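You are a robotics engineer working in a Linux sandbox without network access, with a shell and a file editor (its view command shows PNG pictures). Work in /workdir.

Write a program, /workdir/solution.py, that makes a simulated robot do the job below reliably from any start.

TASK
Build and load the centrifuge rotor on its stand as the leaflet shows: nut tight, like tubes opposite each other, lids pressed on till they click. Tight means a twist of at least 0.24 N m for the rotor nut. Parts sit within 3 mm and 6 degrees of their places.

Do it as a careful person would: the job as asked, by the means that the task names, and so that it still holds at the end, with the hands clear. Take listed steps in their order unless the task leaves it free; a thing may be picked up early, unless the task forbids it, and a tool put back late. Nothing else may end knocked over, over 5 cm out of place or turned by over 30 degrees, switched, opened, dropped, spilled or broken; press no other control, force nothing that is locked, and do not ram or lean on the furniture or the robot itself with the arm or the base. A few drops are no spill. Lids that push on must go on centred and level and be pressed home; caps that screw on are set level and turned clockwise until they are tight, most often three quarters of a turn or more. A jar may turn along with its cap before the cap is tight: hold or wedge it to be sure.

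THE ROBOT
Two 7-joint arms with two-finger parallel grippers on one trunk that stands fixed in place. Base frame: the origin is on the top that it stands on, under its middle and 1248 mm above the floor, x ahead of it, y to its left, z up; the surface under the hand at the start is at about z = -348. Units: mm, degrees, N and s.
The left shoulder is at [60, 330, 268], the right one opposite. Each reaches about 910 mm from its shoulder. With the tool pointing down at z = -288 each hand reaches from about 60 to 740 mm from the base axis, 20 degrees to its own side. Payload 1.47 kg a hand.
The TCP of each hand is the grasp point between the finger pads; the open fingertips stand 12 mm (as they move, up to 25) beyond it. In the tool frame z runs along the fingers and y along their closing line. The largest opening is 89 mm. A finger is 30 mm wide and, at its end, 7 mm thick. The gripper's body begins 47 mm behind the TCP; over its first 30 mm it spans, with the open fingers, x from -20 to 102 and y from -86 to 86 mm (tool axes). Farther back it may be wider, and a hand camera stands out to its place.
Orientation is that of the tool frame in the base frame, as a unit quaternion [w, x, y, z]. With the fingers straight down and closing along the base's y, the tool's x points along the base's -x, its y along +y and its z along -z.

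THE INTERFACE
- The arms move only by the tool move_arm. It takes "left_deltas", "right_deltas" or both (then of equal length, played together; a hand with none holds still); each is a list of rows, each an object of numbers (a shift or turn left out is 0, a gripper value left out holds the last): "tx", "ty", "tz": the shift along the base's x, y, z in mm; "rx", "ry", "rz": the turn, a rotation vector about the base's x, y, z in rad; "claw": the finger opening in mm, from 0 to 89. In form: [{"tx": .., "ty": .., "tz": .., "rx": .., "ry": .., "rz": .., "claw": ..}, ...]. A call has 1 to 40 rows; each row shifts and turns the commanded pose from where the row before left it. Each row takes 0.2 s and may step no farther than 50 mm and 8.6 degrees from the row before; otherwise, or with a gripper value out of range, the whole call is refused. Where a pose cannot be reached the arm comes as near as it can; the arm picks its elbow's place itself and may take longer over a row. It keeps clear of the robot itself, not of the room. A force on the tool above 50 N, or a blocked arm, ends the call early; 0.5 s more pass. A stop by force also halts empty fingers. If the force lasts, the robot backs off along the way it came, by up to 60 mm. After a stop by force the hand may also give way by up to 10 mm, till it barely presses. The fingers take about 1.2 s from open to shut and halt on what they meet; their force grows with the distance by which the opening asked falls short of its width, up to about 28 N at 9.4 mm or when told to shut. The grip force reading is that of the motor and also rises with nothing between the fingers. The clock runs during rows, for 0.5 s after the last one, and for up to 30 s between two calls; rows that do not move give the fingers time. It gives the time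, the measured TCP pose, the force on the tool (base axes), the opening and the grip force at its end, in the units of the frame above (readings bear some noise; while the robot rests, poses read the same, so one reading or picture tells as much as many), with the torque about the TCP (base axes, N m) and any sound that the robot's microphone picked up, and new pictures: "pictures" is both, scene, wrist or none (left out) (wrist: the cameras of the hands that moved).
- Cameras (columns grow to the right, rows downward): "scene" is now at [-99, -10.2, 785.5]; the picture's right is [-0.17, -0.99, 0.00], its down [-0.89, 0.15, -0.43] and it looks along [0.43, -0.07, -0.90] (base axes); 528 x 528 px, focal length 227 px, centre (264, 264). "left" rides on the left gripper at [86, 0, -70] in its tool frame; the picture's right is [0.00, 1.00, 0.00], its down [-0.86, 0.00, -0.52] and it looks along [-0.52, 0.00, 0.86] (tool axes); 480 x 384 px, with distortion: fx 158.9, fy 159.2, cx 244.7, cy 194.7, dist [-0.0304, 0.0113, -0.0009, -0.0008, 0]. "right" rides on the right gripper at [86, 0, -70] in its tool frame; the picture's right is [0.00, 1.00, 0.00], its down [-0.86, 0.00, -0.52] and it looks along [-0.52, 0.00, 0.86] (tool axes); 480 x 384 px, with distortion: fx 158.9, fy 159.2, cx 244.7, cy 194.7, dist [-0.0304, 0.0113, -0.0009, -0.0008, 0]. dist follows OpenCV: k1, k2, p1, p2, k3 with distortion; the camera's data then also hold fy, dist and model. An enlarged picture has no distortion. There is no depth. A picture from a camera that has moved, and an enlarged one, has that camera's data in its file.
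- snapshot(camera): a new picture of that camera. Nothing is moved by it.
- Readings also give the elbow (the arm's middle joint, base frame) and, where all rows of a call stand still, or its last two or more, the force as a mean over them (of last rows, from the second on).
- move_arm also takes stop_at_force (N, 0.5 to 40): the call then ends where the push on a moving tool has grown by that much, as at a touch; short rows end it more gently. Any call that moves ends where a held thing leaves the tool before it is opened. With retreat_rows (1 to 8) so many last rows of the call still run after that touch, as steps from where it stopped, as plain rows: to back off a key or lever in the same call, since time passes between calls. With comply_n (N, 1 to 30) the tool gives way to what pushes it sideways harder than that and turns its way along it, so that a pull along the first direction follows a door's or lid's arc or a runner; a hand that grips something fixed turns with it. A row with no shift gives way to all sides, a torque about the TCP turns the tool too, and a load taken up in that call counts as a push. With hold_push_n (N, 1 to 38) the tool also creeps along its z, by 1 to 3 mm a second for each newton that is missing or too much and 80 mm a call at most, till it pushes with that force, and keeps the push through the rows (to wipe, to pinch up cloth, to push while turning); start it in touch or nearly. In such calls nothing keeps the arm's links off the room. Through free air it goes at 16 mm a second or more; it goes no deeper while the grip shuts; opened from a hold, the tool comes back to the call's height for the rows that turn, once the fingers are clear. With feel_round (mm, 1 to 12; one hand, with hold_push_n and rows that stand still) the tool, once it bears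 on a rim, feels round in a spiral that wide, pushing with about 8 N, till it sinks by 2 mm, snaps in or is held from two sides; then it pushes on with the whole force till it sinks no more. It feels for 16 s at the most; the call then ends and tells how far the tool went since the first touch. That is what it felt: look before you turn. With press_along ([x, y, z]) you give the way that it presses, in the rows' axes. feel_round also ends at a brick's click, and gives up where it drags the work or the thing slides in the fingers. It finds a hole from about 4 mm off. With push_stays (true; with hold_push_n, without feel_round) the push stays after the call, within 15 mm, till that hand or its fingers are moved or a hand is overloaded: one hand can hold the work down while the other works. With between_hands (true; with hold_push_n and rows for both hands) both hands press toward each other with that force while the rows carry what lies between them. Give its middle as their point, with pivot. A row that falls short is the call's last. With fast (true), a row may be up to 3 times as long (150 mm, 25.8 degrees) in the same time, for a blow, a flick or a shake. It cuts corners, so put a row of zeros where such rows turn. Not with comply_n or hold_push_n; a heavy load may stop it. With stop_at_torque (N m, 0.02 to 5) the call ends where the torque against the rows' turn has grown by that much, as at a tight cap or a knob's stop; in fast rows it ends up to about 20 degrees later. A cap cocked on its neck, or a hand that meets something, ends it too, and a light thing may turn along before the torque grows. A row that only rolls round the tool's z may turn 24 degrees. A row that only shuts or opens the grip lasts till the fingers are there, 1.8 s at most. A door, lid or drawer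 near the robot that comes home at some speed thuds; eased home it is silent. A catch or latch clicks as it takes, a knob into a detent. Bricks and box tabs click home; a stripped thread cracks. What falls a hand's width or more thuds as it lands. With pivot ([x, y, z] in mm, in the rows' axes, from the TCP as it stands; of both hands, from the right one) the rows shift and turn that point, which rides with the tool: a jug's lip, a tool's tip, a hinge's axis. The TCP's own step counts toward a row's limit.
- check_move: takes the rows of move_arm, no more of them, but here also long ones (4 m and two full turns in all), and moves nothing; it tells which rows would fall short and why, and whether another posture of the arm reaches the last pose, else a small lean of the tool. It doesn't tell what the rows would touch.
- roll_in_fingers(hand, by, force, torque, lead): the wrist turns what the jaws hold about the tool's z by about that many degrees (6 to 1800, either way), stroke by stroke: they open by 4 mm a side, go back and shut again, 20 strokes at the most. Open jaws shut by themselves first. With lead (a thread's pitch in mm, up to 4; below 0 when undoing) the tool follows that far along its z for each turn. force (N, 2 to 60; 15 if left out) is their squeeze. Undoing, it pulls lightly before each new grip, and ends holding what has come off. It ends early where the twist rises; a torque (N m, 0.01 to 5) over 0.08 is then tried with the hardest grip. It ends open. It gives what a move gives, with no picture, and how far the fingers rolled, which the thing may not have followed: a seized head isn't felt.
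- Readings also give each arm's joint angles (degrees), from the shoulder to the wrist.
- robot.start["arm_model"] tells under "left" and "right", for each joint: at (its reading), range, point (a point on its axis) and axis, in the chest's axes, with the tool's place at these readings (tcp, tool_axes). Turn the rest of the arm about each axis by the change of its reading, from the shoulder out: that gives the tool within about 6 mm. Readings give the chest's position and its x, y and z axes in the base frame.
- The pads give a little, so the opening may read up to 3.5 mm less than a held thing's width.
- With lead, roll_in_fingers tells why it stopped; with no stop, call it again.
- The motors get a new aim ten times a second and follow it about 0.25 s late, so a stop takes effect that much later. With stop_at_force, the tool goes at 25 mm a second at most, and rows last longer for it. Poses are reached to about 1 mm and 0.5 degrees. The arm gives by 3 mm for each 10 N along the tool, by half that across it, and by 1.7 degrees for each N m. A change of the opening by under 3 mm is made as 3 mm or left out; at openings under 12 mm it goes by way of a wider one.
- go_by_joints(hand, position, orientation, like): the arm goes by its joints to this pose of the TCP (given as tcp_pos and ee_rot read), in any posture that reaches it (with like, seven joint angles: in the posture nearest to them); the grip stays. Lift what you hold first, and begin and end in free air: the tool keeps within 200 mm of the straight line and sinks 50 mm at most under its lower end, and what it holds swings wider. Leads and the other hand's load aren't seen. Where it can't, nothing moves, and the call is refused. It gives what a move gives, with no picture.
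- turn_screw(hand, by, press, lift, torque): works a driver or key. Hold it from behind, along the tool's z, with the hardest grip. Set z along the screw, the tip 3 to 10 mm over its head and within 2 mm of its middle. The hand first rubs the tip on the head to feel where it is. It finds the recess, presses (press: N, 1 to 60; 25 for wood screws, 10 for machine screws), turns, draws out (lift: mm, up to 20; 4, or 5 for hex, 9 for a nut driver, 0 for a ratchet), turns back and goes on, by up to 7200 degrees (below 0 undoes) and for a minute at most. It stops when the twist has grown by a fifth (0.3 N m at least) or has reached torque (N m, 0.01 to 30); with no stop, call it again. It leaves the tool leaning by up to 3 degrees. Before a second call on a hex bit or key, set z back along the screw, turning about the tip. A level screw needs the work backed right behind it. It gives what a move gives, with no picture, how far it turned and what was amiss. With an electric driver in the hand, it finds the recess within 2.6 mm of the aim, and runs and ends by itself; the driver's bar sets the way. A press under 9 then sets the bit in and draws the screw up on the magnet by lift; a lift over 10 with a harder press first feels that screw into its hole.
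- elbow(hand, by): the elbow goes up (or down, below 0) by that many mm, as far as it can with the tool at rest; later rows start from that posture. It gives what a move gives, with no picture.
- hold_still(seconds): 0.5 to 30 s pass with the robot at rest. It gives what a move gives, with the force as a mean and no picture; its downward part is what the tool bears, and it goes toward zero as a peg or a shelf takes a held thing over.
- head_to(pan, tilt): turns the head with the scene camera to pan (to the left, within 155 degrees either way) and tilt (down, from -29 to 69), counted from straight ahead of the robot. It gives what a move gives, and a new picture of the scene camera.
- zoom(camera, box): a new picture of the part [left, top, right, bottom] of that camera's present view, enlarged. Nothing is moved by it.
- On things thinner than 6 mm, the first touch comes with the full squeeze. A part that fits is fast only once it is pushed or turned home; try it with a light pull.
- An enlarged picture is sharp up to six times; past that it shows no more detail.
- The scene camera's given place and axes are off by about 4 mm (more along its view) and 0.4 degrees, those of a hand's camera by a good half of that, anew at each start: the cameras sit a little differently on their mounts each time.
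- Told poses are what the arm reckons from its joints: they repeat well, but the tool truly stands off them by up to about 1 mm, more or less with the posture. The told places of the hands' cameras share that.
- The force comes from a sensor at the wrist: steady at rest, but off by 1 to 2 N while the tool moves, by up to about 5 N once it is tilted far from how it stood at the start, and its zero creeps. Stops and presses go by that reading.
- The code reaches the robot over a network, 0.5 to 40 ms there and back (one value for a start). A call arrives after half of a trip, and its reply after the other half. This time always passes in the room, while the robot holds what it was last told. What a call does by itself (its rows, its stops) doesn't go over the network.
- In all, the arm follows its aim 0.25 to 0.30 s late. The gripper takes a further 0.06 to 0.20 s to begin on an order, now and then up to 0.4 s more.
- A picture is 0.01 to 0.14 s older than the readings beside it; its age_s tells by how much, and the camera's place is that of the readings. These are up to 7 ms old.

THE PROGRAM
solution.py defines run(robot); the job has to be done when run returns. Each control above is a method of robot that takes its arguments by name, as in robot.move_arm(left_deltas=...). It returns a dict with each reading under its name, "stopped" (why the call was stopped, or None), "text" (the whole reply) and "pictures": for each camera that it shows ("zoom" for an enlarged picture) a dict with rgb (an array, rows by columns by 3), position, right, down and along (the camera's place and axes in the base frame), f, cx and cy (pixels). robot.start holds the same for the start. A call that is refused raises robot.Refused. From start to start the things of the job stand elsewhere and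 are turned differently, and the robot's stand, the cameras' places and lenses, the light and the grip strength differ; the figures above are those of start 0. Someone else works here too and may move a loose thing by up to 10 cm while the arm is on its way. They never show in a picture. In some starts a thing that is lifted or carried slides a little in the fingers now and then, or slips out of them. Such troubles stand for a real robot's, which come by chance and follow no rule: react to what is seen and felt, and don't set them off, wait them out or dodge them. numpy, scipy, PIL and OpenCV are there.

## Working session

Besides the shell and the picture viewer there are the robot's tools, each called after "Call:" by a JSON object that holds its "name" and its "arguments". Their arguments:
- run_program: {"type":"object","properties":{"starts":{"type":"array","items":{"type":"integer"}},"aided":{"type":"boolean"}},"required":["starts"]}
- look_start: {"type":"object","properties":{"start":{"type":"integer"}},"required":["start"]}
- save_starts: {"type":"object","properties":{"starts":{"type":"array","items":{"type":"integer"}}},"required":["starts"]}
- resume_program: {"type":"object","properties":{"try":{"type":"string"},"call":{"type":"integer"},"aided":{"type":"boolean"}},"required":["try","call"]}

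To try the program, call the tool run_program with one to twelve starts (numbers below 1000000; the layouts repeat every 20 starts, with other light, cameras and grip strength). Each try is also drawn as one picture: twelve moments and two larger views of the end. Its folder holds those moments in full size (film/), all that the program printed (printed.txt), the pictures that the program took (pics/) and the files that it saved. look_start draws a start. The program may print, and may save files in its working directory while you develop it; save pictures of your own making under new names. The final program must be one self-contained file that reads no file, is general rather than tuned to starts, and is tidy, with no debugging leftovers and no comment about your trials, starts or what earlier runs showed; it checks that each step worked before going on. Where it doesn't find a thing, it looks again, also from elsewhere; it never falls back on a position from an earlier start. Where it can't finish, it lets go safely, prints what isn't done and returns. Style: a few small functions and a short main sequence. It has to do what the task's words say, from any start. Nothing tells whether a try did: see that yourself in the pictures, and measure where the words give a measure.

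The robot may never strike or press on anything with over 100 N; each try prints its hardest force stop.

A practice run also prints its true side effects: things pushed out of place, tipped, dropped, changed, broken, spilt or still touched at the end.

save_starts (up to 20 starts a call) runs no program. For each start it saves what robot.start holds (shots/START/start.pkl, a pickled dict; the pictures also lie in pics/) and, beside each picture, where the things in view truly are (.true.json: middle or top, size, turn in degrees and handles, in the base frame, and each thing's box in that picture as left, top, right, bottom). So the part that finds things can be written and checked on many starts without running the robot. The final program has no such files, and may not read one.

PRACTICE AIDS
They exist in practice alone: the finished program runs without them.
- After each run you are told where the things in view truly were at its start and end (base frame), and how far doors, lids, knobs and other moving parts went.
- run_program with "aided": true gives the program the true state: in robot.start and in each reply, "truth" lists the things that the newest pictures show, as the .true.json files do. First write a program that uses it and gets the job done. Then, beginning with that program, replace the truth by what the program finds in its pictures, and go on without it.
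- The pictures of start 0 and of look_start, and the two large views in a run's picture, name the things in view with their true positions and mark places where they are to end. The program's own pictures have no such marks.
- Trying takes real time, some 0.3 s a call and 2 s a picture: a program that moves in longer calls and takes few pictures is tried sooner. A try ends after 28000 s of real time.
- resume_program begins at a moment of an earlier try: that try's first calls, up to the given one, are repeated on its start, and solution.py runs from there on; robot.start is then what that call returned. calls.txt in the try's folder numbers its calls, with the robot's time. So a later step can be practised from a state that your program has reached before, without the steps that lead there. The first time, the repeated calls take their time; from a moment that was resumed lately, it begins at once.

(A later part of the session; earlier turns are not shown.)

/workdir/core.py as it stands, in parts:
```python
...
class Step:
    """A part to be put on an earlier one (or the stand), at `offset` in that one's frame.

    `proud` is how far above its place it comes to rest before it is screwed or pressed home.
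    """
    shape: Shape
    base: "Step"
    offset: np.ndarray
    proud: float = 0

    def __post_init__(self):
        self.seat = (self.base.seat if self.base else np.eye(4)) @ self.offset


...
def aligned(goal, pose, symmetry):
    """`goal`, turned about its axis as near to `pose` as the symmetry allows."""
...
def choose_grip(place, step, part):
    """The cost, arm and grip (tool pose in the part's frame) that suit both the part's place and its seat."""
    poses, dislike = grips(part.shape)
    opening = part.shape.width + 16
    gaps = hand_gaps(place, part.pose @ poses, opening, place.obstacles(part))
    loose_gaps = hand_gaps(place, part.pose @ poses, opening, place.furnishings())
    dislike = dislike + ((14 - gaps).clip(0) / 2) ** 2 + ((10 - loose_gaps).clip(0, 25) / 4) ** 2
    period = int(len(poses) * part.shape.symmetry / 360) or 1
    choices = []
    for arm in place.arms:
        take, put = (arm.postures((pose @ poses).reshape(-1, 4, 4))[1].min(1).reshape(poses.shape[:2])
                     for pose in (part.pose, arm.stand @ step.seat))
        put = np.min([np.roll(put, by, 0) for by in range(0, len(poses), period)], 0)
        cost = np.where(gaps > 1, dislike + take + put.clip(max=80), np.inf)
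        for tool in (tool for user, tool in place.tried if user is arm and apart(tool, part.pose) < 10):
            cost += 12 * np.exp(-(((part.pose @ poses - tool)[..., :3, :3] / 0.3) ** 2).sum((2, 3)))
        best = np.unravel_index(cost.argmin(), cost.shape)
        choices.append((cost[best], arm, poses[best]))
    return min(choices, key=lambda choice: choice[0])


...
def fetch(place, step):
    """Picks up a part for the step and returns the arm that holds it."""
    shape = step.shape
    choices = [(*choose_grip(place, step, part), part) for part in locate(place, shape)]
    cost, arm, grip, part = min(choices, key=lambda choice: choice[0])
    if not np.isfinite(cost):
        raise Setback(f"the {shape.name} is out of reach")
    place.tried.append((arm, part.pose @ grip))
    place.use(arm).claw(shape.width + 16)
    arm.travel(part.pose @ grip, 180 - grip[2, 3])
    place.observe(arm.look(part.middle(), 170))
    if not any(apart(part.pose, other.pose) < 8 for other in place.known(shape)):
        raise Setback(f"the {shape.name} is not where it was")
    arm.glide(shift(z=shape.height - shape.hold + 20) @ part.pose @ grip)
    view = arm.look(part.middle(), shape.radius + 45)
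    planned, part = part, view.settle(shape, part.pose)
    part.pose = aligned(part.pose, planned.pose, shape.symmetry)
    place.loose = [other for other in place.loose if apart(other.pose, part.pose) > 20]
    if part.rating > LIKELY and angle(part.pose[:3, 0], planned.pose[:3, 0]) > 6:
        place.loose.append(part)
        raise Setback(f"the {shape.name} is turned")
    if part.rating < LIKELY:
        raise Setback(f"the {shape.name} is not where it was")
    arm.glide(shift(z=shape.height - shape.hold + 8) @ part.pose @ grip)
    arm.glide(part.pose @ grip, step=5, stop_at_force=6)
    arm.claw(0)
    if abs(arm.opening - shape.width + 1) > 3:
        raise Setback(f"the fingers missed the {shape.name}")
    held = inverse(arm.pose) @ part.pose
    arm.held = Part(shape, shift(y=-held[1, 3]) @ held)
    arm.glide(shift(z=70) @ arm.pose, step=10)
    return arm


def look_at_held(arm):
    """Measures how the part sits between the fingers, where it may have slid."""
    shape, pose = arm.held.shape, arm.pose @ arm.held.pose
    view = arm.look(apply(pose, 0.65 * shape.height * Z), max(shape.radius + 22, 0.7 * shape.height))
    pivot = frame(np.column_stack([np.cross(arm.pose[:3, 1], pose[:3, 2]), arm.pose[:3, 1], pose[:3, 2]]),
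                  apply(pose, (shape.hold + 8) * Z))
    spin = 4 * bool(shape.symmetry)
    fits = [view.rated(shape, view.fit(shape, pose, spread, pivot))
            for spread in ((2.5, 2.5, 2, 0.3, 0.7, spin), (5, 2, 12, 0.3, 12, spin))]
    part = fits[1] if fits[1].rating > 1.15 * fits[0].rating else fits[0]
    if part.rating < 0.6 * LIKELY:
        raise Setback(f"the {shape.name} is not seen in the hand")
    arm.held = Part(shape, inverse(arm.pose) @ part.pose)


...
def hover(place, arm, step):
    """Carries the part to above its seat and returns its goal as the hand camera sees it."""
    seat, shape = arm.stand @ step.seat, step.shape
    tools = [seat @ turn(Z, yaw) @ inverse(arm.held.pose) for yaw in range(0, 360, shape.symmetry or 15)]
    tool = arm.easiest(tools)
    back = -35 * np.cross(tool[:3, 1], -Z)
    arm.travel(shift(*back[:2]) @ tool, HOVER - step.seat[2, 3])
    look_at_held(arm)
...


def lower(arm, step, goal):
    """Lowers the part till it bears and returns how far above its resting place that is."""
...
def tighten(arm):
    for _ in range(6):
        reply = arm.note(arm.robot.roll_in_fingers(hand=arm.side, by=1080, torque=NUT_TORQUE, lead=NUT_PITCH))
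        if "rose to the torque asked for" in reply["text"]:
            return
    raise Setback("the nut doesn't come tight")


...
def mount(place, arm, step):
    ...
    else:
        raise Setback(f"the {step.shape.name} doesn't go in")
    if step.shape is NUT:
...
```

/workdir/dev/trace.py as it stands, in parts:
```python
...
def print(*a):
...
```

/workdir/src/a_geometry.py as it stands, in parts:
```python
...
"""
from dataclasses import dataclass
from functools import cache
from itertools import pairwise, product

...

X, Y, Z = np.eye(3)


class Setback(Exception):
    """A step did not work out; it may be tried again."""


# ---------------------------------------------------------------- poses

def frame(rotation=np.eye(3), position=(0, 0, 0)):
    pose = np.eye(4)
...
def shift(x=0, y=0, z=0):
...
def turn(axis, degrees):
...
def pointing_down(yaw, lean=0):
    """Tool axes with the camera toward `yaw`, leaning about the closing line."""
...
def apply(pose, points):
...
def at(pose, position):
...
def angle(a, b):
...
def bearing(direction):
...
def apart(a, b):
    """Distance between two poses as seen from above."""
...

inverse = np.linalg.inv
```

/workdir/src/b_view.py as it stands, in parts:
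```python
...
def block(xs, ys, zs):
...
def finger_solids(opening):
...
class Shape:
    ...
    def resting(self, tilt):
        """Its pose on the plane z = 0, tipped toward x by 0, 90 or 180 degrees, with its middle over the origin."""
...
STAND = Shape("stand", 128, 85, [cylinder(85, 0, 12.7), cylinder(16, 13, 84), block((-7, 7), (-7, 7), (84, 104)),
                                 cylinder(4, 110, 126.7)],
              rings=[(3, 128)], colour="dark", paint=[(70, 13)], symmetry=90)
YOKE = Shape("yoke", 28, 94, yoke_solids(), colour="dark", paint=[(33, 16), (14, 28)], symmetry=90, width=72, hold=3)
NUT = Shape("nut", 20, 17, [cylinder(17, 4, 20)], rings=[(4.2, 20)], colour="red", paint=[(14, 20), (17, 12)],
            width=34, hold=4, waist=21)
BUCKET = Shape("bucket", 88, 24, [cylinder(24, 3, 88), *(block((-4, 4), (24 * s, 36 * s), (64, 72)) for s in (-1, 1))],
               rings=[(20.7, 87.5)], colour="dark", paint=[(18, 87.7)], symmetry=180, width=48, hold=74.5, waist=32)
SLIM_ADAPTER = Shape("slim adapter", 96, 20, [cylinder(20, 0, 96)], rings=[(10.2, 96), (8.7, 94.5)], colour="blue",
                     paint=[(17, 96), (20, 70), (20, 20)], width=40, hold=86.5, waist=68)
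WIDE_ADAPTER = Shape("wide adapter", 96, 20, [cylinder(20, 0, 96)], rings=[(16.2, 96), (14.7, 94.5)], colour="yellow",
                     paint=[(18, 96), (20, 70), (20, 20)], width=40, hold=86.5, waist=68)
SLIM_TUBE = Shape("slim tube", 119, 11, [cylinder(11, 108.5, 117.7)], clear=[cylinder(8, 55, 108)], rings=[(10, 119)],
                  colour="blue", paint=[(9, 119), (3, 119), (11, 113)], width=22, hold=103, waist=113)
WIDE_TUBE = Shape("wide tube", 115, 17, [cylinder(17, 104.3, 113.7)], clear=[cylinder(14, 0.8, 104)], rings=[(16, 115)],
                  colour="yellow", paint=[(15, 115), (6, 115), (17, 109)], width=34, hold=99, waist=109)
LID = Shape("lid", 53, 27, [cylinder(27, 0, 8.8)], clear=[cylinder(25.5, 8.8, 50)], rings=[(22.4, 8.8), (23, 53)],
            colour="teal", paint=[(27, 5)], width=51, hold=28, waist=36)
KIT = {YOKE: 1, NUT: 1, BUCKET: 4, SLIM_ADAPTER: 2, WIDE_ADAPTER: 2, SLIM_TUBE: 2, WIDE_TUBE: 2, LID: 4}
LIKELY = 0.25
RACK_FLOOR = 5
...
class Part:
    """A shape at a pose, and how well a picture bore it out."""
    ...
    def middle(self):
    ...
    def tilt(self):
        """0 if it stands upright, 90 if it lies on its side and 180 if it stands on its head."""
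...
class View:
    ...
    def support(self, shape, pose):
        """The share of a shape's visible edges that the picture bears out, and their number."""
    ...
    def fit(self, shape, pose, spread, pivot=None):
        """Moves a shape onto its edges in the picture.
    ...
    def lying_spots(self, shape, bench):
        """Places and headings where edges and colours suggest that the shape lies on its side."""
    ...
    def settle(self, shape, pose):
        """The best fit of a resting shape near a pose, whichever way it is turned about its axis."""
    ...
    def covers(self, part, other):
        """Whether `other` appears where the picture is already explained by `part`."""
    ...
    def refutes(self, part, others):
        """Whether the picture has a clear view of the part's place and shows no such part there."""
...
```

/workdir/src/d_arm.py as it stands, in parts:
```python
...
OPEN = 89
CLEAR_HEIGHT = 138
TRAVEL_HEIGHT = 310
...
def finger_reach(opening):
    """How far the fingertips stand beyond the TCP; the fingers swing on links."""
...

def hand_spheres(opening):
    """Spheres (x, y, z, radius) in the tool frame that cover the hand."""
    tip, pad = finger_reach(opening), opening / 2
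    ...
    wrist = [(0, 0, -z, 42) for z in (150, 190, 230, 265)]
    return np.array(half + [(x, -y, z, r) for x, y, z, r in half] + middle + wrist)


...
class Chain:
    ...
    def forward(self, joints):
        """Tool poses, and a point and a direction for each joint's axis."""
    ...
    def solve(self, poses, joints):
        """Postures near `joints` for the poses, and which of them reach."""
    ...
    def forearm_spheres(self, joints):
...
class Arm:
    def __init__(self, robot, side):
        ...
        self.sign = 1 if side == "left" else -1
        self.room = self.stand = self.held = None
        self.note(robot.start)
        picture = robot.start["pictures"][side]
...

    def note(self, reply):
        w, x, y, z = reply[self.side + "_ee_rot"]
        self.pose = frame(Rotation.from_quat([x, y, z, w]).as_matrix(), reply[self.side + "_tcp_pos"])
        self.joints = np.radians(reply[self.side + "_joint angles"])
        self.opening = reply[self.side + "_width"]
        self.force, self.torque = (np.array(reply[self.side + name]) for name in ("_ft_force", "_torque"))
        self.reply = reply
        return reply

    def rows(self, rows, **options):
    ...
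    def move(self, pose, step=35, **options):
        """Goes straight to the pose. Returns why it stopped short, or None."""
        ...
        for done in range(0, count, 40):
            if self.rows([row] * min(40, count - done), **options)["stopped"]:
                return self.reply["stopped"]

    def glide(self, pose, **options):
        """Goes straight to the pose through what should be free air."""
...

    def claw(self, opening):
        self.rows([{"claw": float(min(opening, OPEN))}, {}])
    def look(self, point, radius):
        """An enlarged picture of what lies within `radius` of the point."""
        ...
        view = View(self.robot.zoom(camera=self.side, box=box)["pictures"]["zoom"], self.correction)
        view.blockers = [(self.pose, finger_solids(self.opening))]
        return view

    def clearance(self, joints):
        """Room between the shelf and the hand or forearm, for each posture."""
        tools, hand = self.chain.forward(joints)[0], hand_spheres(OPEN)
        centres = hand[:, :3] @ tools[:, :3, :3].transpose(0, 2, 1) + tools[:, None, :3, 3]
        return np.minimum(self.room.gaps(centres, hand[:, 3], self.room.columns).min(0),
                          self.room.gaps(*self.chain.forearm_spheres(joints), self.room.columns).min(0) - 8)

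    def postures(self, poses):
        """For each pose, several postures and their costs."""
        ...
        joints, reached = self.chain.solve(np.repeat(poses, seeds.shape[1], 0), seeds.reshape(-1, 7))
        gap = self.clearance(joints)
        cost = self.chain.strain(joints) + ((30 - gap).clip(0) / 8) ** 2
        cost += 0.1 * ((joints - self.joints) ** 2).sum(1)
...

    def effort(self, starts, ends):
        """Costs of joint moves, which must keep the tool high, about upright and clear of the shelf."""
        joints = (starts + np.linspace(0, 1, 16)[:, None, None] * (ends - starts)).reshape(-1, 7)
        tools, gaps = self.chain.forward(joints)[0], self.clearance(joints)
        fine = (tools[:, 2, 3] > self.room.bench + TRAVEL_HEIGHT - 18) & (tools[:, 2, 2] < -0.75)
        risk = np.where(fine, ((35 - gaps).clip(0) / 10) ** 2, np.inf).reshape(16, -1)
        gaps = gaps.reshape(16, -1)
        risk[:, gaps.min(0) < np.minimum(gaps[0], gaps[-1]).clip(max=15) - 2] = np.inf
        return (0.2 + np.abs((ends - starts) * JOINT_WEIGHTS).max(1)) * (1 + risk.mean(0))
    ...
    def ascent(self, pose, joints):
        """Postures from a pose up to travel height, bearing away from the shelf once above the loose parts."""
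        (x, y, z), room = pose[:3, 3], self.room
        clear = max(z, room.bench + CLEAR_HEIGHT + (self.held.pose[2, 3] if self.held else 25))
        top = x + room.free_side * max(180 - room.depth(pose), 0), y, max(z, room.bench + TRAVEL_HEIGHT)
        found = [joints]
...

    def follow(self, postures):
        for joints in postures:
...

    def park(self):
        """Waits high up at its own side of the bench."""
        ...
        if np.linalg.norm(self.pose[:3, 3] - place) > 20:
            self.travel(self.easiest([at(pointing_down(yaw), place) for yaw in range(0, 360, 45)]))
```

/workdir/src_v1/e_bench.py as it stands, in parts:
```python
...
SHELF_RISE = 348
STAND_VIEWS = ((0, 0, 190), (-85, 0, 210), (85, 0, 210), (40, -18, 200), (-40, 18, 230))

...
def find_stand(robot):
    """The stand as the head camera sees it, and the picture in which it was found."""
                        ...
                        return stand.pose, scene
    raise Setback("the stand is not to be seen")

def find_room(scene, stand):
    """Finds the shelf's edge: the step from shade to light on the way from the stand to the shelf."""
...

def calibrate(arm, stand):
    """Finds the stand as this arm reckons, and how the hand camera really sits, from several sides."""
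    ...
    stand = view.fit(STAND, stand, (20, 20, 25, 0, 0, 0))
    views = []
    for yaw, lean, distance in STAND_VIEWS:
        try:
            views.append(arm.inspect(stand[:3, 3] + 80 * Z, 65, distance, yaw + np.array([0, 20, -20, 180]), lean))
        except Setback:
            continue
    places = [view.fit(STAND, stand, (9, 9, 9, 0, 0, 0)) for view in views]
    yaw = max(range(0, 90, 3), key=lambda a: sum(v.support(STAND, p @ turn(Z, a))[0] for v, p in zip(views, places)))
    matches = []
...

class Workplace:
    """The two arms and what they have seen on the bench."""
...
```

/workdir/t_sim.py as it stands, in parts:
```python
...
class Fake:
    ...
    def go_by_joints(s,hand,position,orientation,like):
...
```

```bash
cd /workdir && python3 - <<'E'
s=open('src/d_arm.py').read()
def rep(a,b,n=1):
    global s
    assert s.count(a)>=1,a
    s=s.replace(a,b)
rep('''        self.room = self.stand = self.held = None
''','''        self.room = self.stand = self.held = self.source = None
        self.clicked = False
''')
rep('''    def note(self, reply):
        w, x''','''    def note(self, reply):
        """Takes in the readings of a reply."""
        w, x''')
rep('''        self.force, self.torque = (np.array(reply[self.side + name]) for name in ("_ft_force", "_torque"))
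        self.reply = reply
        return reply
''','''        self.clicked |= "snap" in reply.get("text", "")
        if self.held and ("left the tool" in reply["text"] or self.opening < self.held.shape.width / 2):
            name, self.held = self.held.shape.name, None
            raise Setback(f"the {name} slipped out of the fingers")
        return reply
''')
rep('''            if self.rows([row] * min(40, count - done), **options)["stopped"]:
                return self.reply["stopped"]
''','''            if stopped := self.rows([row] * min(40, count - done), **options)["stopped"]:
                return stopped
''')
rep('''    def claw(self, opening):''','''    def lower(self, pose, force=6):
        """Goes gently toward the pose till something bears. Returns how far above the pose that is."""
        self.move(pose, step=5, stop_at_force=force)
        return self.pose[2, 3] - pose[2, 3]

    def claw(self, opening):''')
rep('''        view.blockers = [(self.pose, finger_solids(self.opening))]
        return view

    def clearance(self, joints):
        """Room between the shelf and the hand or forearm, for each posture."""
        tools, hand = self.chain.forward(joints)[0], hand_spheres(OPEN)
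        centres = hand[:, :3] @ tools[:, :3, :3].transpose(0, 2, 1) + tools[:, None, :3, 3]
        return np.minimum(self.room.gaps(centres, hand[:, 3], self.room.columns).min(0),
                          self.room.gaps(*self.chain.forearm_spheres(joints), self.room.columns).min(0) - 8)

    def postures(self, poses):''','''        view.blockers = [(self.pose, finger_solids(self.opening))]
        return view

    def clearance(self, joints, posts=()):
        """Room between the hand or forearm and the shelf or the posts, for each posture."""
        posts = [*self.room.columns, *posts]
        return np.minimum(self.room.gaps(*hand_spheres(self.chain.forward(joints)[0], OPEN), posts).min(0),
                          self.room.gaps(*self.chain.forearm_spheres(joints), posts).min(0) - 8)

    def postures(self, poses, posts=()):''')
rep("gap = self.clearance(joints)\n","gap = self.clearance(joints, posts)\n")
rep('''def hand_spheres(opening):
    """Spheres (x, y, z, radius) in the tool frame that cover the hand."""''','''def hand_spheres(tools, opening):
    """Centres and radii of spheres that cover the hand, for one or more tool poses; the fingertips' are smallest."""''')
rep('''    return np.array(half + [(x, -y, z, r) for x, y, z, r in half] + middle + wrist)
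''','''    spheres = np.array(half + [(x, -y, z, r) for x, y, z, r in half] + middle + wrist)
    return spheres[:, :3] @ np.swapaxes(tools[..., :3, :3], -1, -2) + tools[..., None, :3, 3], spheres[:, 3]
''')
rep('''    def effort(self, starts, ends):''','''    def reach_costs(self, poses, posts=()):
        return self.postures(poses.reshape(-1, 4, 4), posts)[1].min(1).reshape(poses.shape[:-2])

    def effort(self, starts, ends):''')
rep('''        tools, gaps = self.chain.forward(joints)[0], self.clearance(joints)
        fine = (tools[:, 2, 3] > self.room.bench + TRAVEL_HEIGHT - 18) & (tools[:, 2, 2] < -0.75)
        risk = np.where(fine, ((35 - gaps).clip(0) / 10) ** 2, np.inf).reshape(16, -1)
        gaps = gaps.reshape(16, -1)
''','''        tools, gaps = self.chain.forward(joints)[0].reshape(16, -1, 4, 4), self.clearance(joints).reshape(16, -1)
        upright = tools[..., 2, 2] < (tools[[0, -1], :, 2, 2].max(0) + 0.1).clip(-0.75)
        high = tools[..., 2, 3] > self.room.bench + TRAVEL_HEIGHT - 18
        risk = np.where(upright & high, ((35 - gaps).clip(0) / 10) ** 2, np.inf)
''')
rep('''        clear = max(z, room.bench + CLEAR_HEIGHT + (self.held.pose[2, 3] if self.held else 25))
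''','''        hanging = z - (pose @ self.held.pose)[2, 3] if self.held else 0
        clear = max(z, room.bench + CLEAR_HEIGHT + max(hanging, 25))
''')
a=s.index('    def follow('); b=s.index('    def park(')
s=s[:a]+'''    def follow(self, postures, splits=3):
        """Goes through the postures by the joints, in shorter legs where a leg is refused."""
        for joints in postures:
            pose = self.chain.forward(joints[None])[0][0]
            x, y, z, w = Rotation.from_matrix(pose[:3, :3]).as_quat().tolist()
            try:
                reply = self.robot.go_by_joints(hand=self.side, position=pose[:3, 3].tolist(),
                                                orientation=[w, x, y, z], like=np.degrees(joints).tolist())
            except self.robot.Refused:
                if not splits:
                    raise
                self.follow([(self.joints + joints) / 2, joints], splits - 1)
                continue
            if self.note(reply)["stopped"]:
                raise Setback(f"the {self.side} arm was stopped on its way: {reply['stopped']}")

    def travel(self, pose, lift=0, posts=()):
        """Goes over everything to `lift` above the pose, in a posture that can go on down to it."""
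        end = shift(z=lift) @ pose
        (options,), (costs,) = self.postures([pose], posts)
        for goal in options[np.argsort(costs)][:np.isfinite(costs).sum()]:
            try:
                self.follow(self.ascent(self.pose, self.joints)[1:])
                descent = self.ascent(end, self.chain.solve(end, [goal])[0][0])[::-1]
                route = self.route(descent[0])
                if route:
                    self.follow(route + descent[1:])
                    return self.glide(end)
            except self.robot.Refused:
                continue
        raise Setback(f"the {self.side} arm finds no way to {pose[:3, 3].round()}")

    def easiest(self, poses, dislike=0):
        return poses[np.argmin(self.reach_costs(np.array(poses)) + dislike)]

    def inspect(self, point, radius, distance, turns, lean=0, beside=(0, 0)):
        """A picture of the point from that far, with the camera at one of the `turns` from the open side."""
        poses = [pointing_down(self.room.outward + yaw, lean) for yaw in turns]
        poses = [at(pose, point - apply(pose @ self.mount, (*beside, distance))) for pose in poses]
        self.travel(self.easiest(poses, 0.2 * np.arange(len(poses))))
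        if self.opening < OPEN - 5:
            self.claw(OPEN)
        return self.look(point, radius)

    def release(self, shape):
        """Lets go and draws the fingers back along themselves till they are clear of the part."""
        self.held = None
        self.claw(shape.width + 14)
        self.glide(self.pose @ shift(z=-45), step=15)

'''+s[b:]
rep("at(pointing_down(yaw), place) for yaw in range(0, 360, 45)","at(pointing_down(yaw), place) for yaw in range(0, 360, 45)")
open('src/d_arm.py','w').write(s)

s=open('src/e_bench.py').read()
a=s.index('def calibrate('); b=s.index('    views = []')
s=s[:a]+'''def refind(arm, shape, pose):
    """Looks from well above for a big part that may have been moved a little."""
    view = arm.inspect(pose[:3, 3] + 50 * Z, 200, 330, (0, 45, -45, 90, -90, 180))
    spots = [spot for spot in view.spots(shape, pose[2, 3]) if apart(spot.pose, pose) < 150]
    seen = [view.settle(shape, view.fit(shape, spot.pose, (12, 12, 25, 0, 0, 0)) if shape is STAND else spot.pose)
            for spot in spots]
    if not any(part.rating > LIKELY for part in seen):
        raise Setback(f"the {shape.name} is not where it was")
    return aligned(max(seen, key=lambda part: part.rating).pose, pose, shape.symmetry)


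def calibrate(arm, stand):
    """Finds the stand as this arm reckons, and how the hand camera really sits, from several sides."""
    stand, views = refind(arm, STAND, stand), []
'''+s[b+len('    views = []\n'):]
a=s.index('class Workplace:')
s=s[:a]+'''def examine(arm, part, blockers):
    """Looks at a part from both ends, to tell its top from its foot. Returns it if it is really there."""
    shape, views = part.shape, []
    for end in (0, 180):
        turns = bearing(part.pose[:3, 2]) + end - arm.room.outward + np.array([0, 20, -20, 45, -45])
        with suppress(Setback):
            views.append(arm.inspect(part.middle(), shape.height / 2 + 45, 270, turns))
            views[-1].blockers += blockers
    ends = [part.pose] + [part.pose @ shift(z=shape.height) @ turn(Y, 180)] * (shape is not YOKE)
    trials = [[other.settle(shape, view.settle(shape, end).pose) for other in views] for view in views for end in ends]
    best = max(trials, key=lambda fits: sum(fit.rating for fit in fits), default=[])
    return max((fit for fit in best if fit.rating > LIKELY), key=lambda fit: fit.rating, default=None)


class Workplace:
    """The two arms and what they have seen on the bench."""

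    def __init__(self, robot):
        self.arms = [Arm(robot, side) for side in ("left", "right")]
        self.loose, self.built, self.rack, self.tried, self.sites = [], [], [], [], []
        self.stand, self.scene = find_stand(robot)
        self.room, self.active = find_room(self.scene, self.stand), self.arms[0]
        for arm in self.arms:
            arm.room = self.room

    def take_bearings(self):
        """Calibrates the arms till both agree on where the stand is."""
        for _ in range(6):
            unsure = [arm for arm in self.arms if arm.stand is None or apart(arm.stand, self.stand) > 6]
            if not unsure:
                return
            with suppress(Setback):
                calibrate(self.use(unsure[0]), self.stand)
                self.stand = unsure[0].stand
                vars(self.room).update(vars(find_room(self.scene, self.stand)))
        raise Defeat("the hand cameras don't see the stand well")

    def refind_rotor(self, arm):
        marker = self.built[0] if self.built else Step(STAND)
        pose = arm.stand @ marker.seat
        moved = at(seen := refind(arm, marker.shape, pose), [*seen[:2, 3], pose[2, 3]]) @ inverse(pose)
        for owner in (self, *self.arms):
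            owner.stand = moved @ owner.stand

    def use(self, arm):
        for other in self.arms:
            if other is not arm:
                other.park()
        self.active = arm
        return arm

    def missing(self, shape):
        """How many parts of the shape are not on the rotor yet."""
        return KIT[shape] - sum(step.shape is shape for step in self.built)

    def known(self, shape):
        """The likeliest loose parts of the shape."""
        parts = sorted((part for part in self.loose if part.shape is shape), key=lambda part: -part.rating)
        return parts[:self.missing(shape)]

    def near(self, part, reach=30):
        return [other for other in self.loose if np.linalg.norm(other.middle() - part.middle()) < reach]

    def forget(self, parts):
        self.loose = [part for part in self.loose if part not in parts]

    def standing_spots(self, view, shape, tilt=0):
        spots = view.spots(shape, self.room.bench + RACK_FLOOR * (shape is SLIM_TUBE), tilt)
        return [spot for spot in spots if apart(spot.pose, self.stand) > 95 and self.room.depth(spot.pose) > 10]

    def observe(self, view):
        """Brings the list of loose parts up to date with a picture."""
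        view.blockers += self.rotor_blockers()
        spots = [spot for shape in KIT if self.missing(shape) for spot in self.standing_spots(view, shape)]
        self.forget([part for part in self.loose if view.refutes(part, self.loose)])
        kept = [part for part in self.loose if part.tilt()]
        for part in sorted((view.settle(spot.shape, spot.pose) for spot in spots), key=lambda part: -part.rating):
            if part.rating > LIKELY and not any(view.covers(other, part) for other in kept):
                kept.append(part)
                if all(rival.rating < part.rating for rival in self.near(part)):
                    self.forget(self.near(part))
                    self.loose.append(part)
        tubes = [part.pose[:2, 3] for part in self.known(SLIM_TUBE) if not part.tilt()]
        if len(tubes) == 2:
            along_rack = tubes[0] + np.linspace(-0.6, 1.6, 12)[:, None] * (tubes[1] - tubes[0])
            self.rack = [(x, y, 28, self.room.bench + 60) for x, y in along_rack]

    def site(self, depth, side):
        """The point on the bench that lies that far from the shelf's edge and to the left of the stand."""
        return np.array([self.room.edge + self.room.free_side * depth, self.stand[1, 3] + side, self.room.bench])

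    def scan(self, site):
        """A wide picture of the bench round a point, taken with the nearer hand."""
        arm = self.use(self.arms[int(site[1] < self.stand[1, 3])])
        return arm.inspect(site + 50 * Z, 230, 350, arm.sign * np.array([0, 45, -45, 90, -90, 180]), 15, (0, -75))

    def survey(self):
        for sign, depth, side in product((-1, 1), (460, 230), (170, 440)):
            with suppress(Setback):
                self.observe(self.scan(self.site(depth, sign * side)))
        self.sites = [self.stand[:3, 3], *(part.pose[:3, 3] for shape in KIT for part in self.known(shape))]

    def suspects(self, view, shape):
        """What may be a part of the shape that isn't known yet, standing or fallen, likeliest first."""
        view.blockers += [(part.pose, part.shape.solids) for kind in KIT for part in self.known(kind)]
        view.blockers += self.rotor_blockers() + [(at(turn(Z, self.room.outward), self.site(0, 0)), LEAFLET)]
        spots = self.standing_spots(view, shape)
        if shape is not YOKE:
            spots += self.standing_spots(view, shape, 180) + view.lying_spots(shape, self.room.bench)
        found = [view.settle(shape, spot.pose) for spot in spots]
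        return sorted((part for part in found if part.rating > 0.4 * LIKELY), key=lambda part: -part.rating)

    def search(self, shape):
        """Looks farther and farther round the hand's place till no part of the shape is unaccounted for."""
        here = np.array([*self.active.pose[:2, 3], self.room.bench])
        sites = [self.site(*where) for where in product((130, 300, 470), (-540, -330, -120, 120, 330, 540))]
        for site in [here, *sorted(sites, key=lambda site: np.linalg.norm(site - here))]:
            if len(self.known(shape)) == self.missing(shape):
                break
            with suppress(Setback):
                for suspect in self.suspects(self.scan(site), shape)[:2]:
                    if not self.near(suspect) and len(self.known(shape)) < self.missing(shape):
                        self.loose += filter(None, [examine(self.active, suspect, self.rotor_blockers())])
        if not self.known(shape):
            raise Defeat(f"no {shape.name} is to be seen")

    def rotor_blockers(self, but=None):
        return [(self.stand @ step.seat, step.shape.solids) for step in self.built if step is not but]

    def furnishings(self):
        """Posts where the rack and the leaning leaflet may be."""
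        return self.rack + [(*self.site(slab[3] - 22, side)[:2], 22, self.room.bench + slab[5] + 40)
                            for slab in LEAFLET for side in range(-240, 241, 30)]

    def obstacles(self, but=None):
        """Posts that cover the rotor and the loose parts, but for one."""
        parts = [Part(STAND, self.stand), *(Part(step.shape, self.stand @ step.seat) for step in self.built)]
        parts += [part for shape in KIT for part in self.known(shape) if part is not but]
        return [post for part in parts for post in part.posts()]

    def free_spots(self, near):
        """Roomy places on the bench, between those where parts stood, and how much each is disliked."""
        spots = np.array([0.43 * (a + b) + 0.14 * self.sites[0] for a, b in combinations(self.sites, 2)])
        spots[:, 2] = self.room.bench
        room = self.room.gaps(spots[:, None], 0, self.obstacles() + self.furnishings() + self.room.columns).min(0)
        dislike = ((120 - room).clip(0) / 20) ** 2 + np.linalg.norm(spots - near[:3, 3], axis=1) / 150
        best = np.argsort(dislike)[:16]
        return spots[best], dislike[best]
'''
s=s.replace('''STAND_VIEWS = (''','''LEAFLET = [block((-100, depth), (-225, 225), (0, top)) for depth, top in ((127, 10), (87, 70), (47, 130))]
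STAND_VIEWS = (''').replace('raise Setback("the stand is not to be seen")','raise Defeat("the stand is not to be seen")')
s=s.replace('''        try:
            views.append(arm.inspect(stand[:3, 3] + 80 * Z, 65, distance, yaw + np.array([0, 20, -20, 180]), lean))
        except Setback:
            continue
''','''        with suppress(Setback):
            views.append(arm.inspect(stand[:3, 3] + 80 * Z, 65, distance, yaw + np.array([0, 20, -20, 180]), lean))
''')
open('src/e_bench.py','w').write(s)

s=open('src/a_geometry.py').read()
rep('from dataclasses','from contextlib import suppress\nfrom dataclasses')
rep('import pairwise,','import combinations, pairwise,')
rep('''tried again."""
''','''tried again."""


class Defeat(Exception):
    """The job can't be finished."""
''')
rep('''inverse = np.linalg.inv
''','''def aligned(goal, pose, symmetry=0):
    """`goal`, turned about its axis as near to `pose` as the symmetry allows."""
    local = inverse(goal) @ pose
    yaw = np.degrees(np.arctan2(local[1, 0] - local[0, 1], local[0, 0] + local[1, 1]))
    return goal @ turn(Z, round(yaw / symmetry) * symmetry if symmetry else yaw)
''')
rep('X, Y, Z = np.eye(3)\n','X, Y, Z = np.eye(3)\ninverse = np.linalg.inv\n')
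open('src/a_geometry.py','w').write(s)
E
cat > src/f_job.py <<'E'


# ---------------------------------------------------------------- picking up and putting down

def grips(shape):
    """Tool poses in an upright part's frame, by yaw and lean, and how much each is disliked."""
    yaws, leans = np.arange(0, 360, 90 if shape is YOKE else 15), np.array([0, 10, -10, 20, -20])
    heights = shape.hold + finger_reach(shape.width) * np.cos(np.radians(leans)) + 15 * np.sin(np.radians(abs(leans)))
    poses = [[at(pointing_down(yaw, lean), height * Z) for lean, height in zip(leans, heights)] for yaw in yaws]
    trunnions_hidden = (shape is BUCKET) * 3 * np.cos(np.radians(yaws[:, None])) ** 2
    return np.array(poses), abs(leans) / 3 + trunnions_hidden


def best_rest(shape, grip):
    """How a part can be put down from a grip with the hand in the clear: upright, else on its side, else None."""
    on_side = shape.resting(90) @ turn(Z, 180 - bearing(-grip[:3, 2]))
    for rest, level in ((shape.resting(0), 88 * (shape is SLIM_TUBE)), (on_side, 0)):
        centres, radii = hand_spheres(rest @ grip, shape.width)
        if (rest @ grip)[2, 2] < -0.2 and (centres[:, 2] - radii)[radii > 10].min() > level + 8:
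            return Part(shape, rest)


def fallen_grips(part, bench):
    """Tool poses at a fallen part's waist, in its frame; those are disliked that can't bring it nearer to upright."""
    shape, reach, poses = part.shape, finger_reach(part.shape.width), []
    yaws = bearing(part.pose[:3, 2]) + np.arange(0, 360, 180 if part.tilt() == 90 else 30)
    for yaw, lean in product(yaws, (-35, -25, -15, 0, 15, 30)):
        tool = at(pointing_down(yaw, lean), apply(part.pose, shape.waist * Z)) @ shift(z=11 - reach)
        tip = apply(tool, [(-15, 0, reach), (15, 0, reach)])[:, 2].min()
        poses.append(inverse(part.pose) @ shift(z=max(bench + 2.5 - tip, 0)) @ tool)
    rests = [best_rest(shape, pose) for pose in poses]
    return np.array(poses), np.array([20 + 25 * (rest.tilt() == part.tilt()) if rest else np.inf for rest in rests])


def hand_gaps(place, tools, opening, posts):
    near = [post for post in posts if np.linalg.norm(post[:2] - tools.reshape(-1, 4, 4)[0, :2, 3]) < 330]
    return place.room.gaps(*hand_spheres(tools, opening), near)[1:].min(0, initial=50)


def seat_costs(arm, step, poses):
    """For each of the upright grips, how hard the seat is to reach with it."""
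    costs, period = arm.reach_costs(arm.stand @ step.seat @ poses), int(len(poses) * step.shape.symmetry / 360) or 1
    return np.min([np.roll(costs, by, 0) for by in range(0, len(poses), period)], 0).clip(max=80)


def choose_grip(place, step, part):
    """The cost, arm and grip (tool pose in the part's frame) that suit both the part's place and its seat."""
    poses, dislike = fallen_grips(part, place.room.bench) if part.tilt() else grips(part.shape)
    tools, opening = part.pose @ poses, part.shape.width + 16
    gaps, loose_gaps = (hand_gaps(place, tools, opening, posts) for posts in (place.obstacles(part), place.furnishings()))
    dislike = dislike + ((14 - gaps).clip(0) / 2) ** 2 + ((10 - loose_gaps).clip(0, 25) / 4) ** 2
    choices = []
    for arm in place.arms:
        cost = np.where(gaps > 1, dislike, np.inf) + arm.reach_costs(tools)
        cost += 0 if part.tilt() else seat_costs(arm, step, poses)
        for tool in (tool for user, tool in place.tried if user is arm):
            cost += 12 * np.exp(-(((tools - tool) / (0.3, 0.3, 0.3, 20)) ** 2).sum((-1, -2)))
        best = np.unravel_index(cost.argmin(), cost.shape)
        choices.append((cost[best], arm, poses[best]))
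    return min(choices, key=lambda choice: choice[0])


def approach(place, arm, part, grip):
    """Brings the open hand over the part, looking twice on the way, and returns the part as last seen."""
    shape, tool = part.shape, part.pose @ grip
    rise = max(post[3] for post in part.posts()) + 40 - tool[2, 3]
    arm.travel(tool, max(place.room.bench + 180 - tool[2, 3], rise))
    place.observe(arm.look(part.middle(), 170))
    if not place.near(part, 8):
        raise Setback(f"the {shape.name} is not where it was")
    arm.glide(shift(z=rise) @ tool)
    view = arm.look(part.middle(), max(shape.radius + 45, 0.7 * shape.height * bool(part.tilt())))
    view.blockers += place.rotor_blockers()
    seen = view.settle(shape, part.pose)
    place.forget(place.near(part))
    if seen.rating < (0.6 if part.tilt() else 1) * LIKELY:
        raise Setback(f"the {shape.name} is not where it was")
    place.loose.append(seen)
    tool = aligned(seen.pose, part.pose, 0 if part.tilt() else shape.symmetry) @ grip
    if angle(tool[:3, 1], (part.pose @ grip)[:3, 1]) > 8:
        raise Setback(f"the {shape.name} is turned")
    arm.glide(shift(z=rise - 12) @ tool)
    if arm.lower(tool) > 4:
        raise Setback(f"something is in the way of the fingers at the {shape.name}")
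    return seen


def fetch(place, step):
    """Picks up a part for the step and returns the arm that holds it."""
    shape = step.shape
    choices = [(*choose_grip(place, step, part), part) for part in place.known(shape)]
    cost, arm, grip, part = min(choices, key=lambda choice: choice[0])
    if not np.isfinite(cost):
        place.forget([part])
        raise Setback(f"the {shape.name} is out of reach")
    place.tried.append((arm, part.pose @ grip))
    place.use(arm).claw(shape.width + 16)
    arm.source = approach(place, arm, part, grip)
    place.forget([arm.source])
    arm.claw(0)
    if abs(arm.opening - shape.width + 1) > 3:
        arm.release(shape)
        raise Setback(f"the fingers missed the {shape.name}")
    held = inverse(arm.pose) @ arm.source.pose
    arm.held = Part(shape, shift(y=-held[1, 3]) @ held)
    arm.glide(shift(z=70) @ arm.pose, step=10)
    return arm


def look_at_held(arm):
    """Measures how the part sits between the fingers, where it may have slid."""
    shape, pose = arm.held.shape, arm.pose @ arm.held.pose
    view = arm.look(apply(pose, 0.65 * shape.height * Z), max(shape.radius + 22, 0.7 * shape.height))
    pinch = apply(inverse(pose), apply(arm.pose, 12 * Z))[2]
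    pivot = frame(np.column_stack([np.cross(arm.pose[:3, 1], pose[:3, 2]), arm.pose[:3, 1], pose[:3, 2]]),
                  apply(pose, pinch * Z))
    spin = 4 * bool(shape.symmetry)
    fits = [view.fit(shape, pose, spread, pivot) for spread in ((2.5, 2.5, 2, 0.3, 0.7, spin), (6, 2, 12, 0.3, 12, spin))]
    near, far = (view.support(shape, fit)[0] for fit in fits)
    if max(near, far) > LIKELY:
        arm.held = Part(shape, inverse(arm.pose) @ fits[int(far > 1.15 * near)], max(near, far))


def put_down(place, arm, pose, posts=()):
    """Stands or lays the held part at the pose and lets go."""
    shape = arm.held.shape
    arm.travel(pose @ inverse(arm.held.pose), CLEAR_HEIGHT, posts)
    look_at_held(arm)
    tool = pose @ inverse(arm.held.pose)
    arm.glide(shift(z=CLEAR_HEIGHT) @ tool)
    if arm.lower(shift(z=-5) @ tool) > 13:
        raise Setback(f"something is in the way of the {shape.name}")
    place.loose.append(Part(shape, pose, 1))
    arm.release(shape)


def set_down(place, arm):
    """Puts the held part on a free spot of the bench: upright, or else lying so that it can be stood up next."""
    shape, grip, posts = arm.held.shape, inverse(arm.held.pose), place.obstacles() + place.furnishings()
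    rest, (spots, dislike) = best_rest(shape, grip) or arm.source, place.free_spots(arm.pose)
    poses = np.array([[shift(*spot) @ turn(Z, yaw) @ rest.pose for yaw in range(0, 360, 30)] for spot in spots])
    costs = dislike[:, None] + arm.reach_costs(poses @ grip, posts)
    if rest.tilt():
        righting = [at(pointing_down(bearing(pose[:3, 2]), -30), apply(pose, shape.waist * Z) + 15 * Z)
                    for pose in poses.reshape(-1, 4, 4)]
        costs += arm.reach_costs(np.reshape(righting, poses.shape), posts).clip(max=100)
    put_down(place, arm, poses.reshape(-1, 4, 4)[costs.argmin()], posts)


def empty_hand(place, arm):
    """Puts back what the hand holds; failing that, lowers it till it bears and lets go there."""
    if arm.held:
        with suppress(Setback):
            put_down(place, arm, arm.source.pose)
    if arm.held:
        arm.lower(at(arm.pose, [*arm.pose[:2, 3], place.room.bench]))
        arm.release(arm.held.shape)


# ---------------------------------------------------------------- the job

HOVER = 178
ATTEMPTS = 14
NUT_TORQUE = 0.35
NUT_PITCH = 1.25


@dataclass(eq=False)
class Step:
    """A part to be put on an earlier one (or the stand), at `offset` in that one's frame.

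    `proud` is how far above its place it comes to rest before it is screwed or pressed home.
    `put` is where it has been put, in the stand's frame.
    """
    shape: Shape
    base: "Step" = None
    offset: np.ndarray = None
    proud: float = 0
    put: np.ndarray = None

    @property
    def seat(self):
        if self.put is not None:
            return self.put
        return self.base.seat @ self.offset if self.base else np.eye(4)


def leaflet():
    stand = Step(STAND)
    yoke, nut = Step(YOKE, stand, shift(z=84)), Step(NUT, stand, shift(z=112), proud=7.5)
    buckets = [Step(BUCKET, yoke, turn(Z, 90 * i) @ shift(71.5, 0, -54)) for i in (0, 2, 1, 3)]
    adapters = [Step(shape, bucket, shift(z=4))
                for shape, bucket in zip(2 * [SLIM_ADAPTER] + 2 * [WIDE_ADAPTER], buckets)]
    tubes = [Step(shape, adapter, shift(z=5)) for shape, adapter in zip(2 * [SLIM_TUBE] + 2 * [WIDE_TUBE], adapters)]
    lids = [Step(LID, bucket, shift(z=82), proud=3) for bucket in buckets]
    return [yoke, nut, *buckets, *adapters, *tubes, *lids]


def measure(place, arm, step, spread):
    """A part of the rotor as the hand camera sees it from where the hand is."""
    shape, pose = step.shape, arm.stand @ step.seat
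    view = arm.look(apply(pose, 0.8 * shape.height * Z), shape.radius + 30)
    view.blockers += place.rotor_blockers(but=step)
    if arm.held:
        view.blockers.append((arm.pose @ arm.held.pose, [*arm.held.shape.solids, *arm.held.shape.clear]))
    pose = view.fit(shape, pose, (*spread, 0, 0, 2 * bool(shape.symmetry)))
    return Part(shape, pose, view.support(shape, pose)[0])


def hover(place, arm, step):
    """Carries the part to above its seat and returns its goal as the hand camera sees it."""
    seat, shape = arm.stand @ step.seat, step.shape
    tools = np.array([seat @ turn(Z, yaw) @ inverse(arm.held.pose) for yaw in range(0, 360, shape.symmetry or 15)])
    others = [post for post in place.obstacles() if np.linalg.norm(post[:2] - seat[:2, 3]) > 60]
    tool = arm.easiest(tools, ((12 - hand_gaps(place, tools, arm.opening, others)).clip(0) / 2) ** 2)
    back = -35 * np.cross(tool[:3, 1], -Z)
    arm.travel(shift(*back[:2]) @ tool, HOVER - step.seat[2, 3])
    look_at_held(arm)
    base = measure(place, arm, step.base, (5, 5, 0.7))
    if base.rating < LIKELY:
        empty_hand(place, arm)
        place.refind_rotor(arm)
        raise Setback(f"the {base.shape.name} is not where it was")
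    return aligned(base.pose @ step.offset, arm.pose @ arm.held.pose, shape.symmetry)


def lower_into_seat(arm, step, goal):
    """Lowers the part till it bears and tells whether it has come to its resting place."""
    tool, entry = goal @ inverse(arm.held.pose), step.base.shape.height - step.offset[2, 3]
    arm.glide(shift(z=HOVER - step.seat[2, 3]) @ tool)
    arm.clicked = False
    for height in (entry + 12, entry + 4, step.proud - 6):
        if arm.lower(shift(z=height) @ tool, force=8) > 2:
            break
    if step.shape is BUCKET and 2 < arm.pose[2, 3] - tool[2, 3] < 7:
        arm.lower(shift(z=-6) @ tool, force=16)
    return arm.pose[2, 3] - tool[2, 3] < step.proud + 3


def insert(place, arm, step):
    """Puts the held part in its seat, pushing a lid on, and lets go."""
    for _ in range(3):
        goal = hover(place, arm, step)
        step.put = inverse(arm.stand) @ goal
        if lower_into_seat(arm, step, goal):
            if step.shape is LID and not arm.clicked:
                arm.rows([{}] * 10, hold_push_n=20, press_along=[0, 0, -1])
            return arm.release(step.shape)
        step.put = None
    raise Setback(f"the {step.shape.name} doesn't go in")


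def deliver(place, step):
    """Brings a part to the step's seat, or a fallen one nearer to being upright."""
    place.search(step.shape)
    arm = fetch(place, step)
    if arm.source.tilt() and (step.shape is not SLIM_TUBE or best_rest(SLIM_TUBE, inverse(arm.held.pose)).tilt()):
        set_down(place, arm)
    else:
        insert(place, arm, step)


def check_seat(place, step, proud):
    """Makes sure that the part sits in its seat, at most `proud` too high, and notes just where."""
    arm, shape, seat = place.active, step.shape, place.active.stand @ step.seat
    arm.claw(OPEN)
    for turns in ((), (0, 45, -45, 180), (90, -90, 135, -135)):
        if turns:
            arm.inspect(apply(seat, shape.height * Z), 100, 230, turns)
        seen = measure(place, arm, step, (4, 4, 6 + proud))
        if seen.rating > 1.4 * LIKELY and seen.pose[2, 3] - seat[2, 3] < proud + 2.5:
            step.put = inverse(arm.stand) @ at(seen.pose, [*seen.pose[:2, 3], seat[2, 3]])
            return
    step.put = None
    if seen.rating > 1.4 * LIKELY:
        place.loose.append(seen)
    raise Setback(f"the {shape.name} doesn't sit in its place")


def reach_over(place, step, height, opening):
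    """Brings a hand, pointing straight down, to where its fingertips are that far above the seat."""
    choices = []
    for arm in place.arms:
        spot = apply(arm.stand @ step.seat, (height + finger_reach(opening)) * Z)
        tools = np.array([at(pointing_down(yaw), spot) for yaw in range(0, 360, 30)])
        costs = arm.reach_costs(tools) + 20 * (arm is not place.active)
        choices.append((costs.min(), arm, tools[costs.argmin()]))
    _, arm, tool = min(choices, key=lambda choice: choice[0])
    place.use(arm).travel(tool, 35)
    arm.claw(opening)
    arm.lower(tool)
    return arm


def tighten(place, step):
    arm = reach_over(place, step, step.proud + NUT.hold, NUT.width + 12)
    for _ in range(5):
        reply = arm.note(arm.robot.roll_in_fingers(hand=arm.side, by=1080, torque=NUT_TORQUE, lead=NUT_PITCH))
        if "rose to the torque asked for" in reply["text"]:
            return arm.release(NUT)
    raise Setback("the nut doesn't come tight")


def press_home(place, step):
    """Pushes on the middle of the lid with the fingers nearly shut."""
    arm = reach_over(place, step, LID.height, 16)
    arm.rows([{}] * 20, hold_push_n=38, press_along=[0, 0, -1])
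    arm.glide(shift(z=30) @ arm.pose)


def secure(place, step):
    """Checks the part that was put in its seat, and screws or presses it home."""
    check_seat(place, step, step.proud)
    if step.shape is NUT:
        tighten(place, step)
        check_seat(place, step, 0)
    if step.shape is LID and not place.active.clicked:
        press_home(place, step)
        check_seat(place, step, -1 * (not place.active.clicked))
    place.built.append(step)


def complete(place, step):
    for _ in range(ATTEMPTS):
        try:
            if step.put is None:
                empty_hand(place, place.active)
                deliver(place, step)
            if step.put is not None:
                return secure(place, step)
        except Setback as setback:
            print(f"Trying again: {setback}.")
            step.put = None if place.active.held else step.put
    raise Defeat(f"the {step.shape.name} could not be put in its place")


def run(robot):
    steps, place = leaflet(), None
    try:
        place = Workplace(robot)
        place.take_bearings()
        place.survey()
        for step in steps:
            complete(place, step)
    except (Defeat, Setback, robot.Refused) as trouble:
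        left = [step.shape.name for step in steps if not place or step not in place.built]
        print(f"Not finished: {trouble}. Still to be put on the rotor: {', '.join(left)}.")
    for arm in place.arms if place else ():
        with suppress(Setback, robot.Refused):
            empty_hand(place, arm)
            arm.park()
E
python3 build.py && python3 -c "import core"
```

```text
(no output)
```

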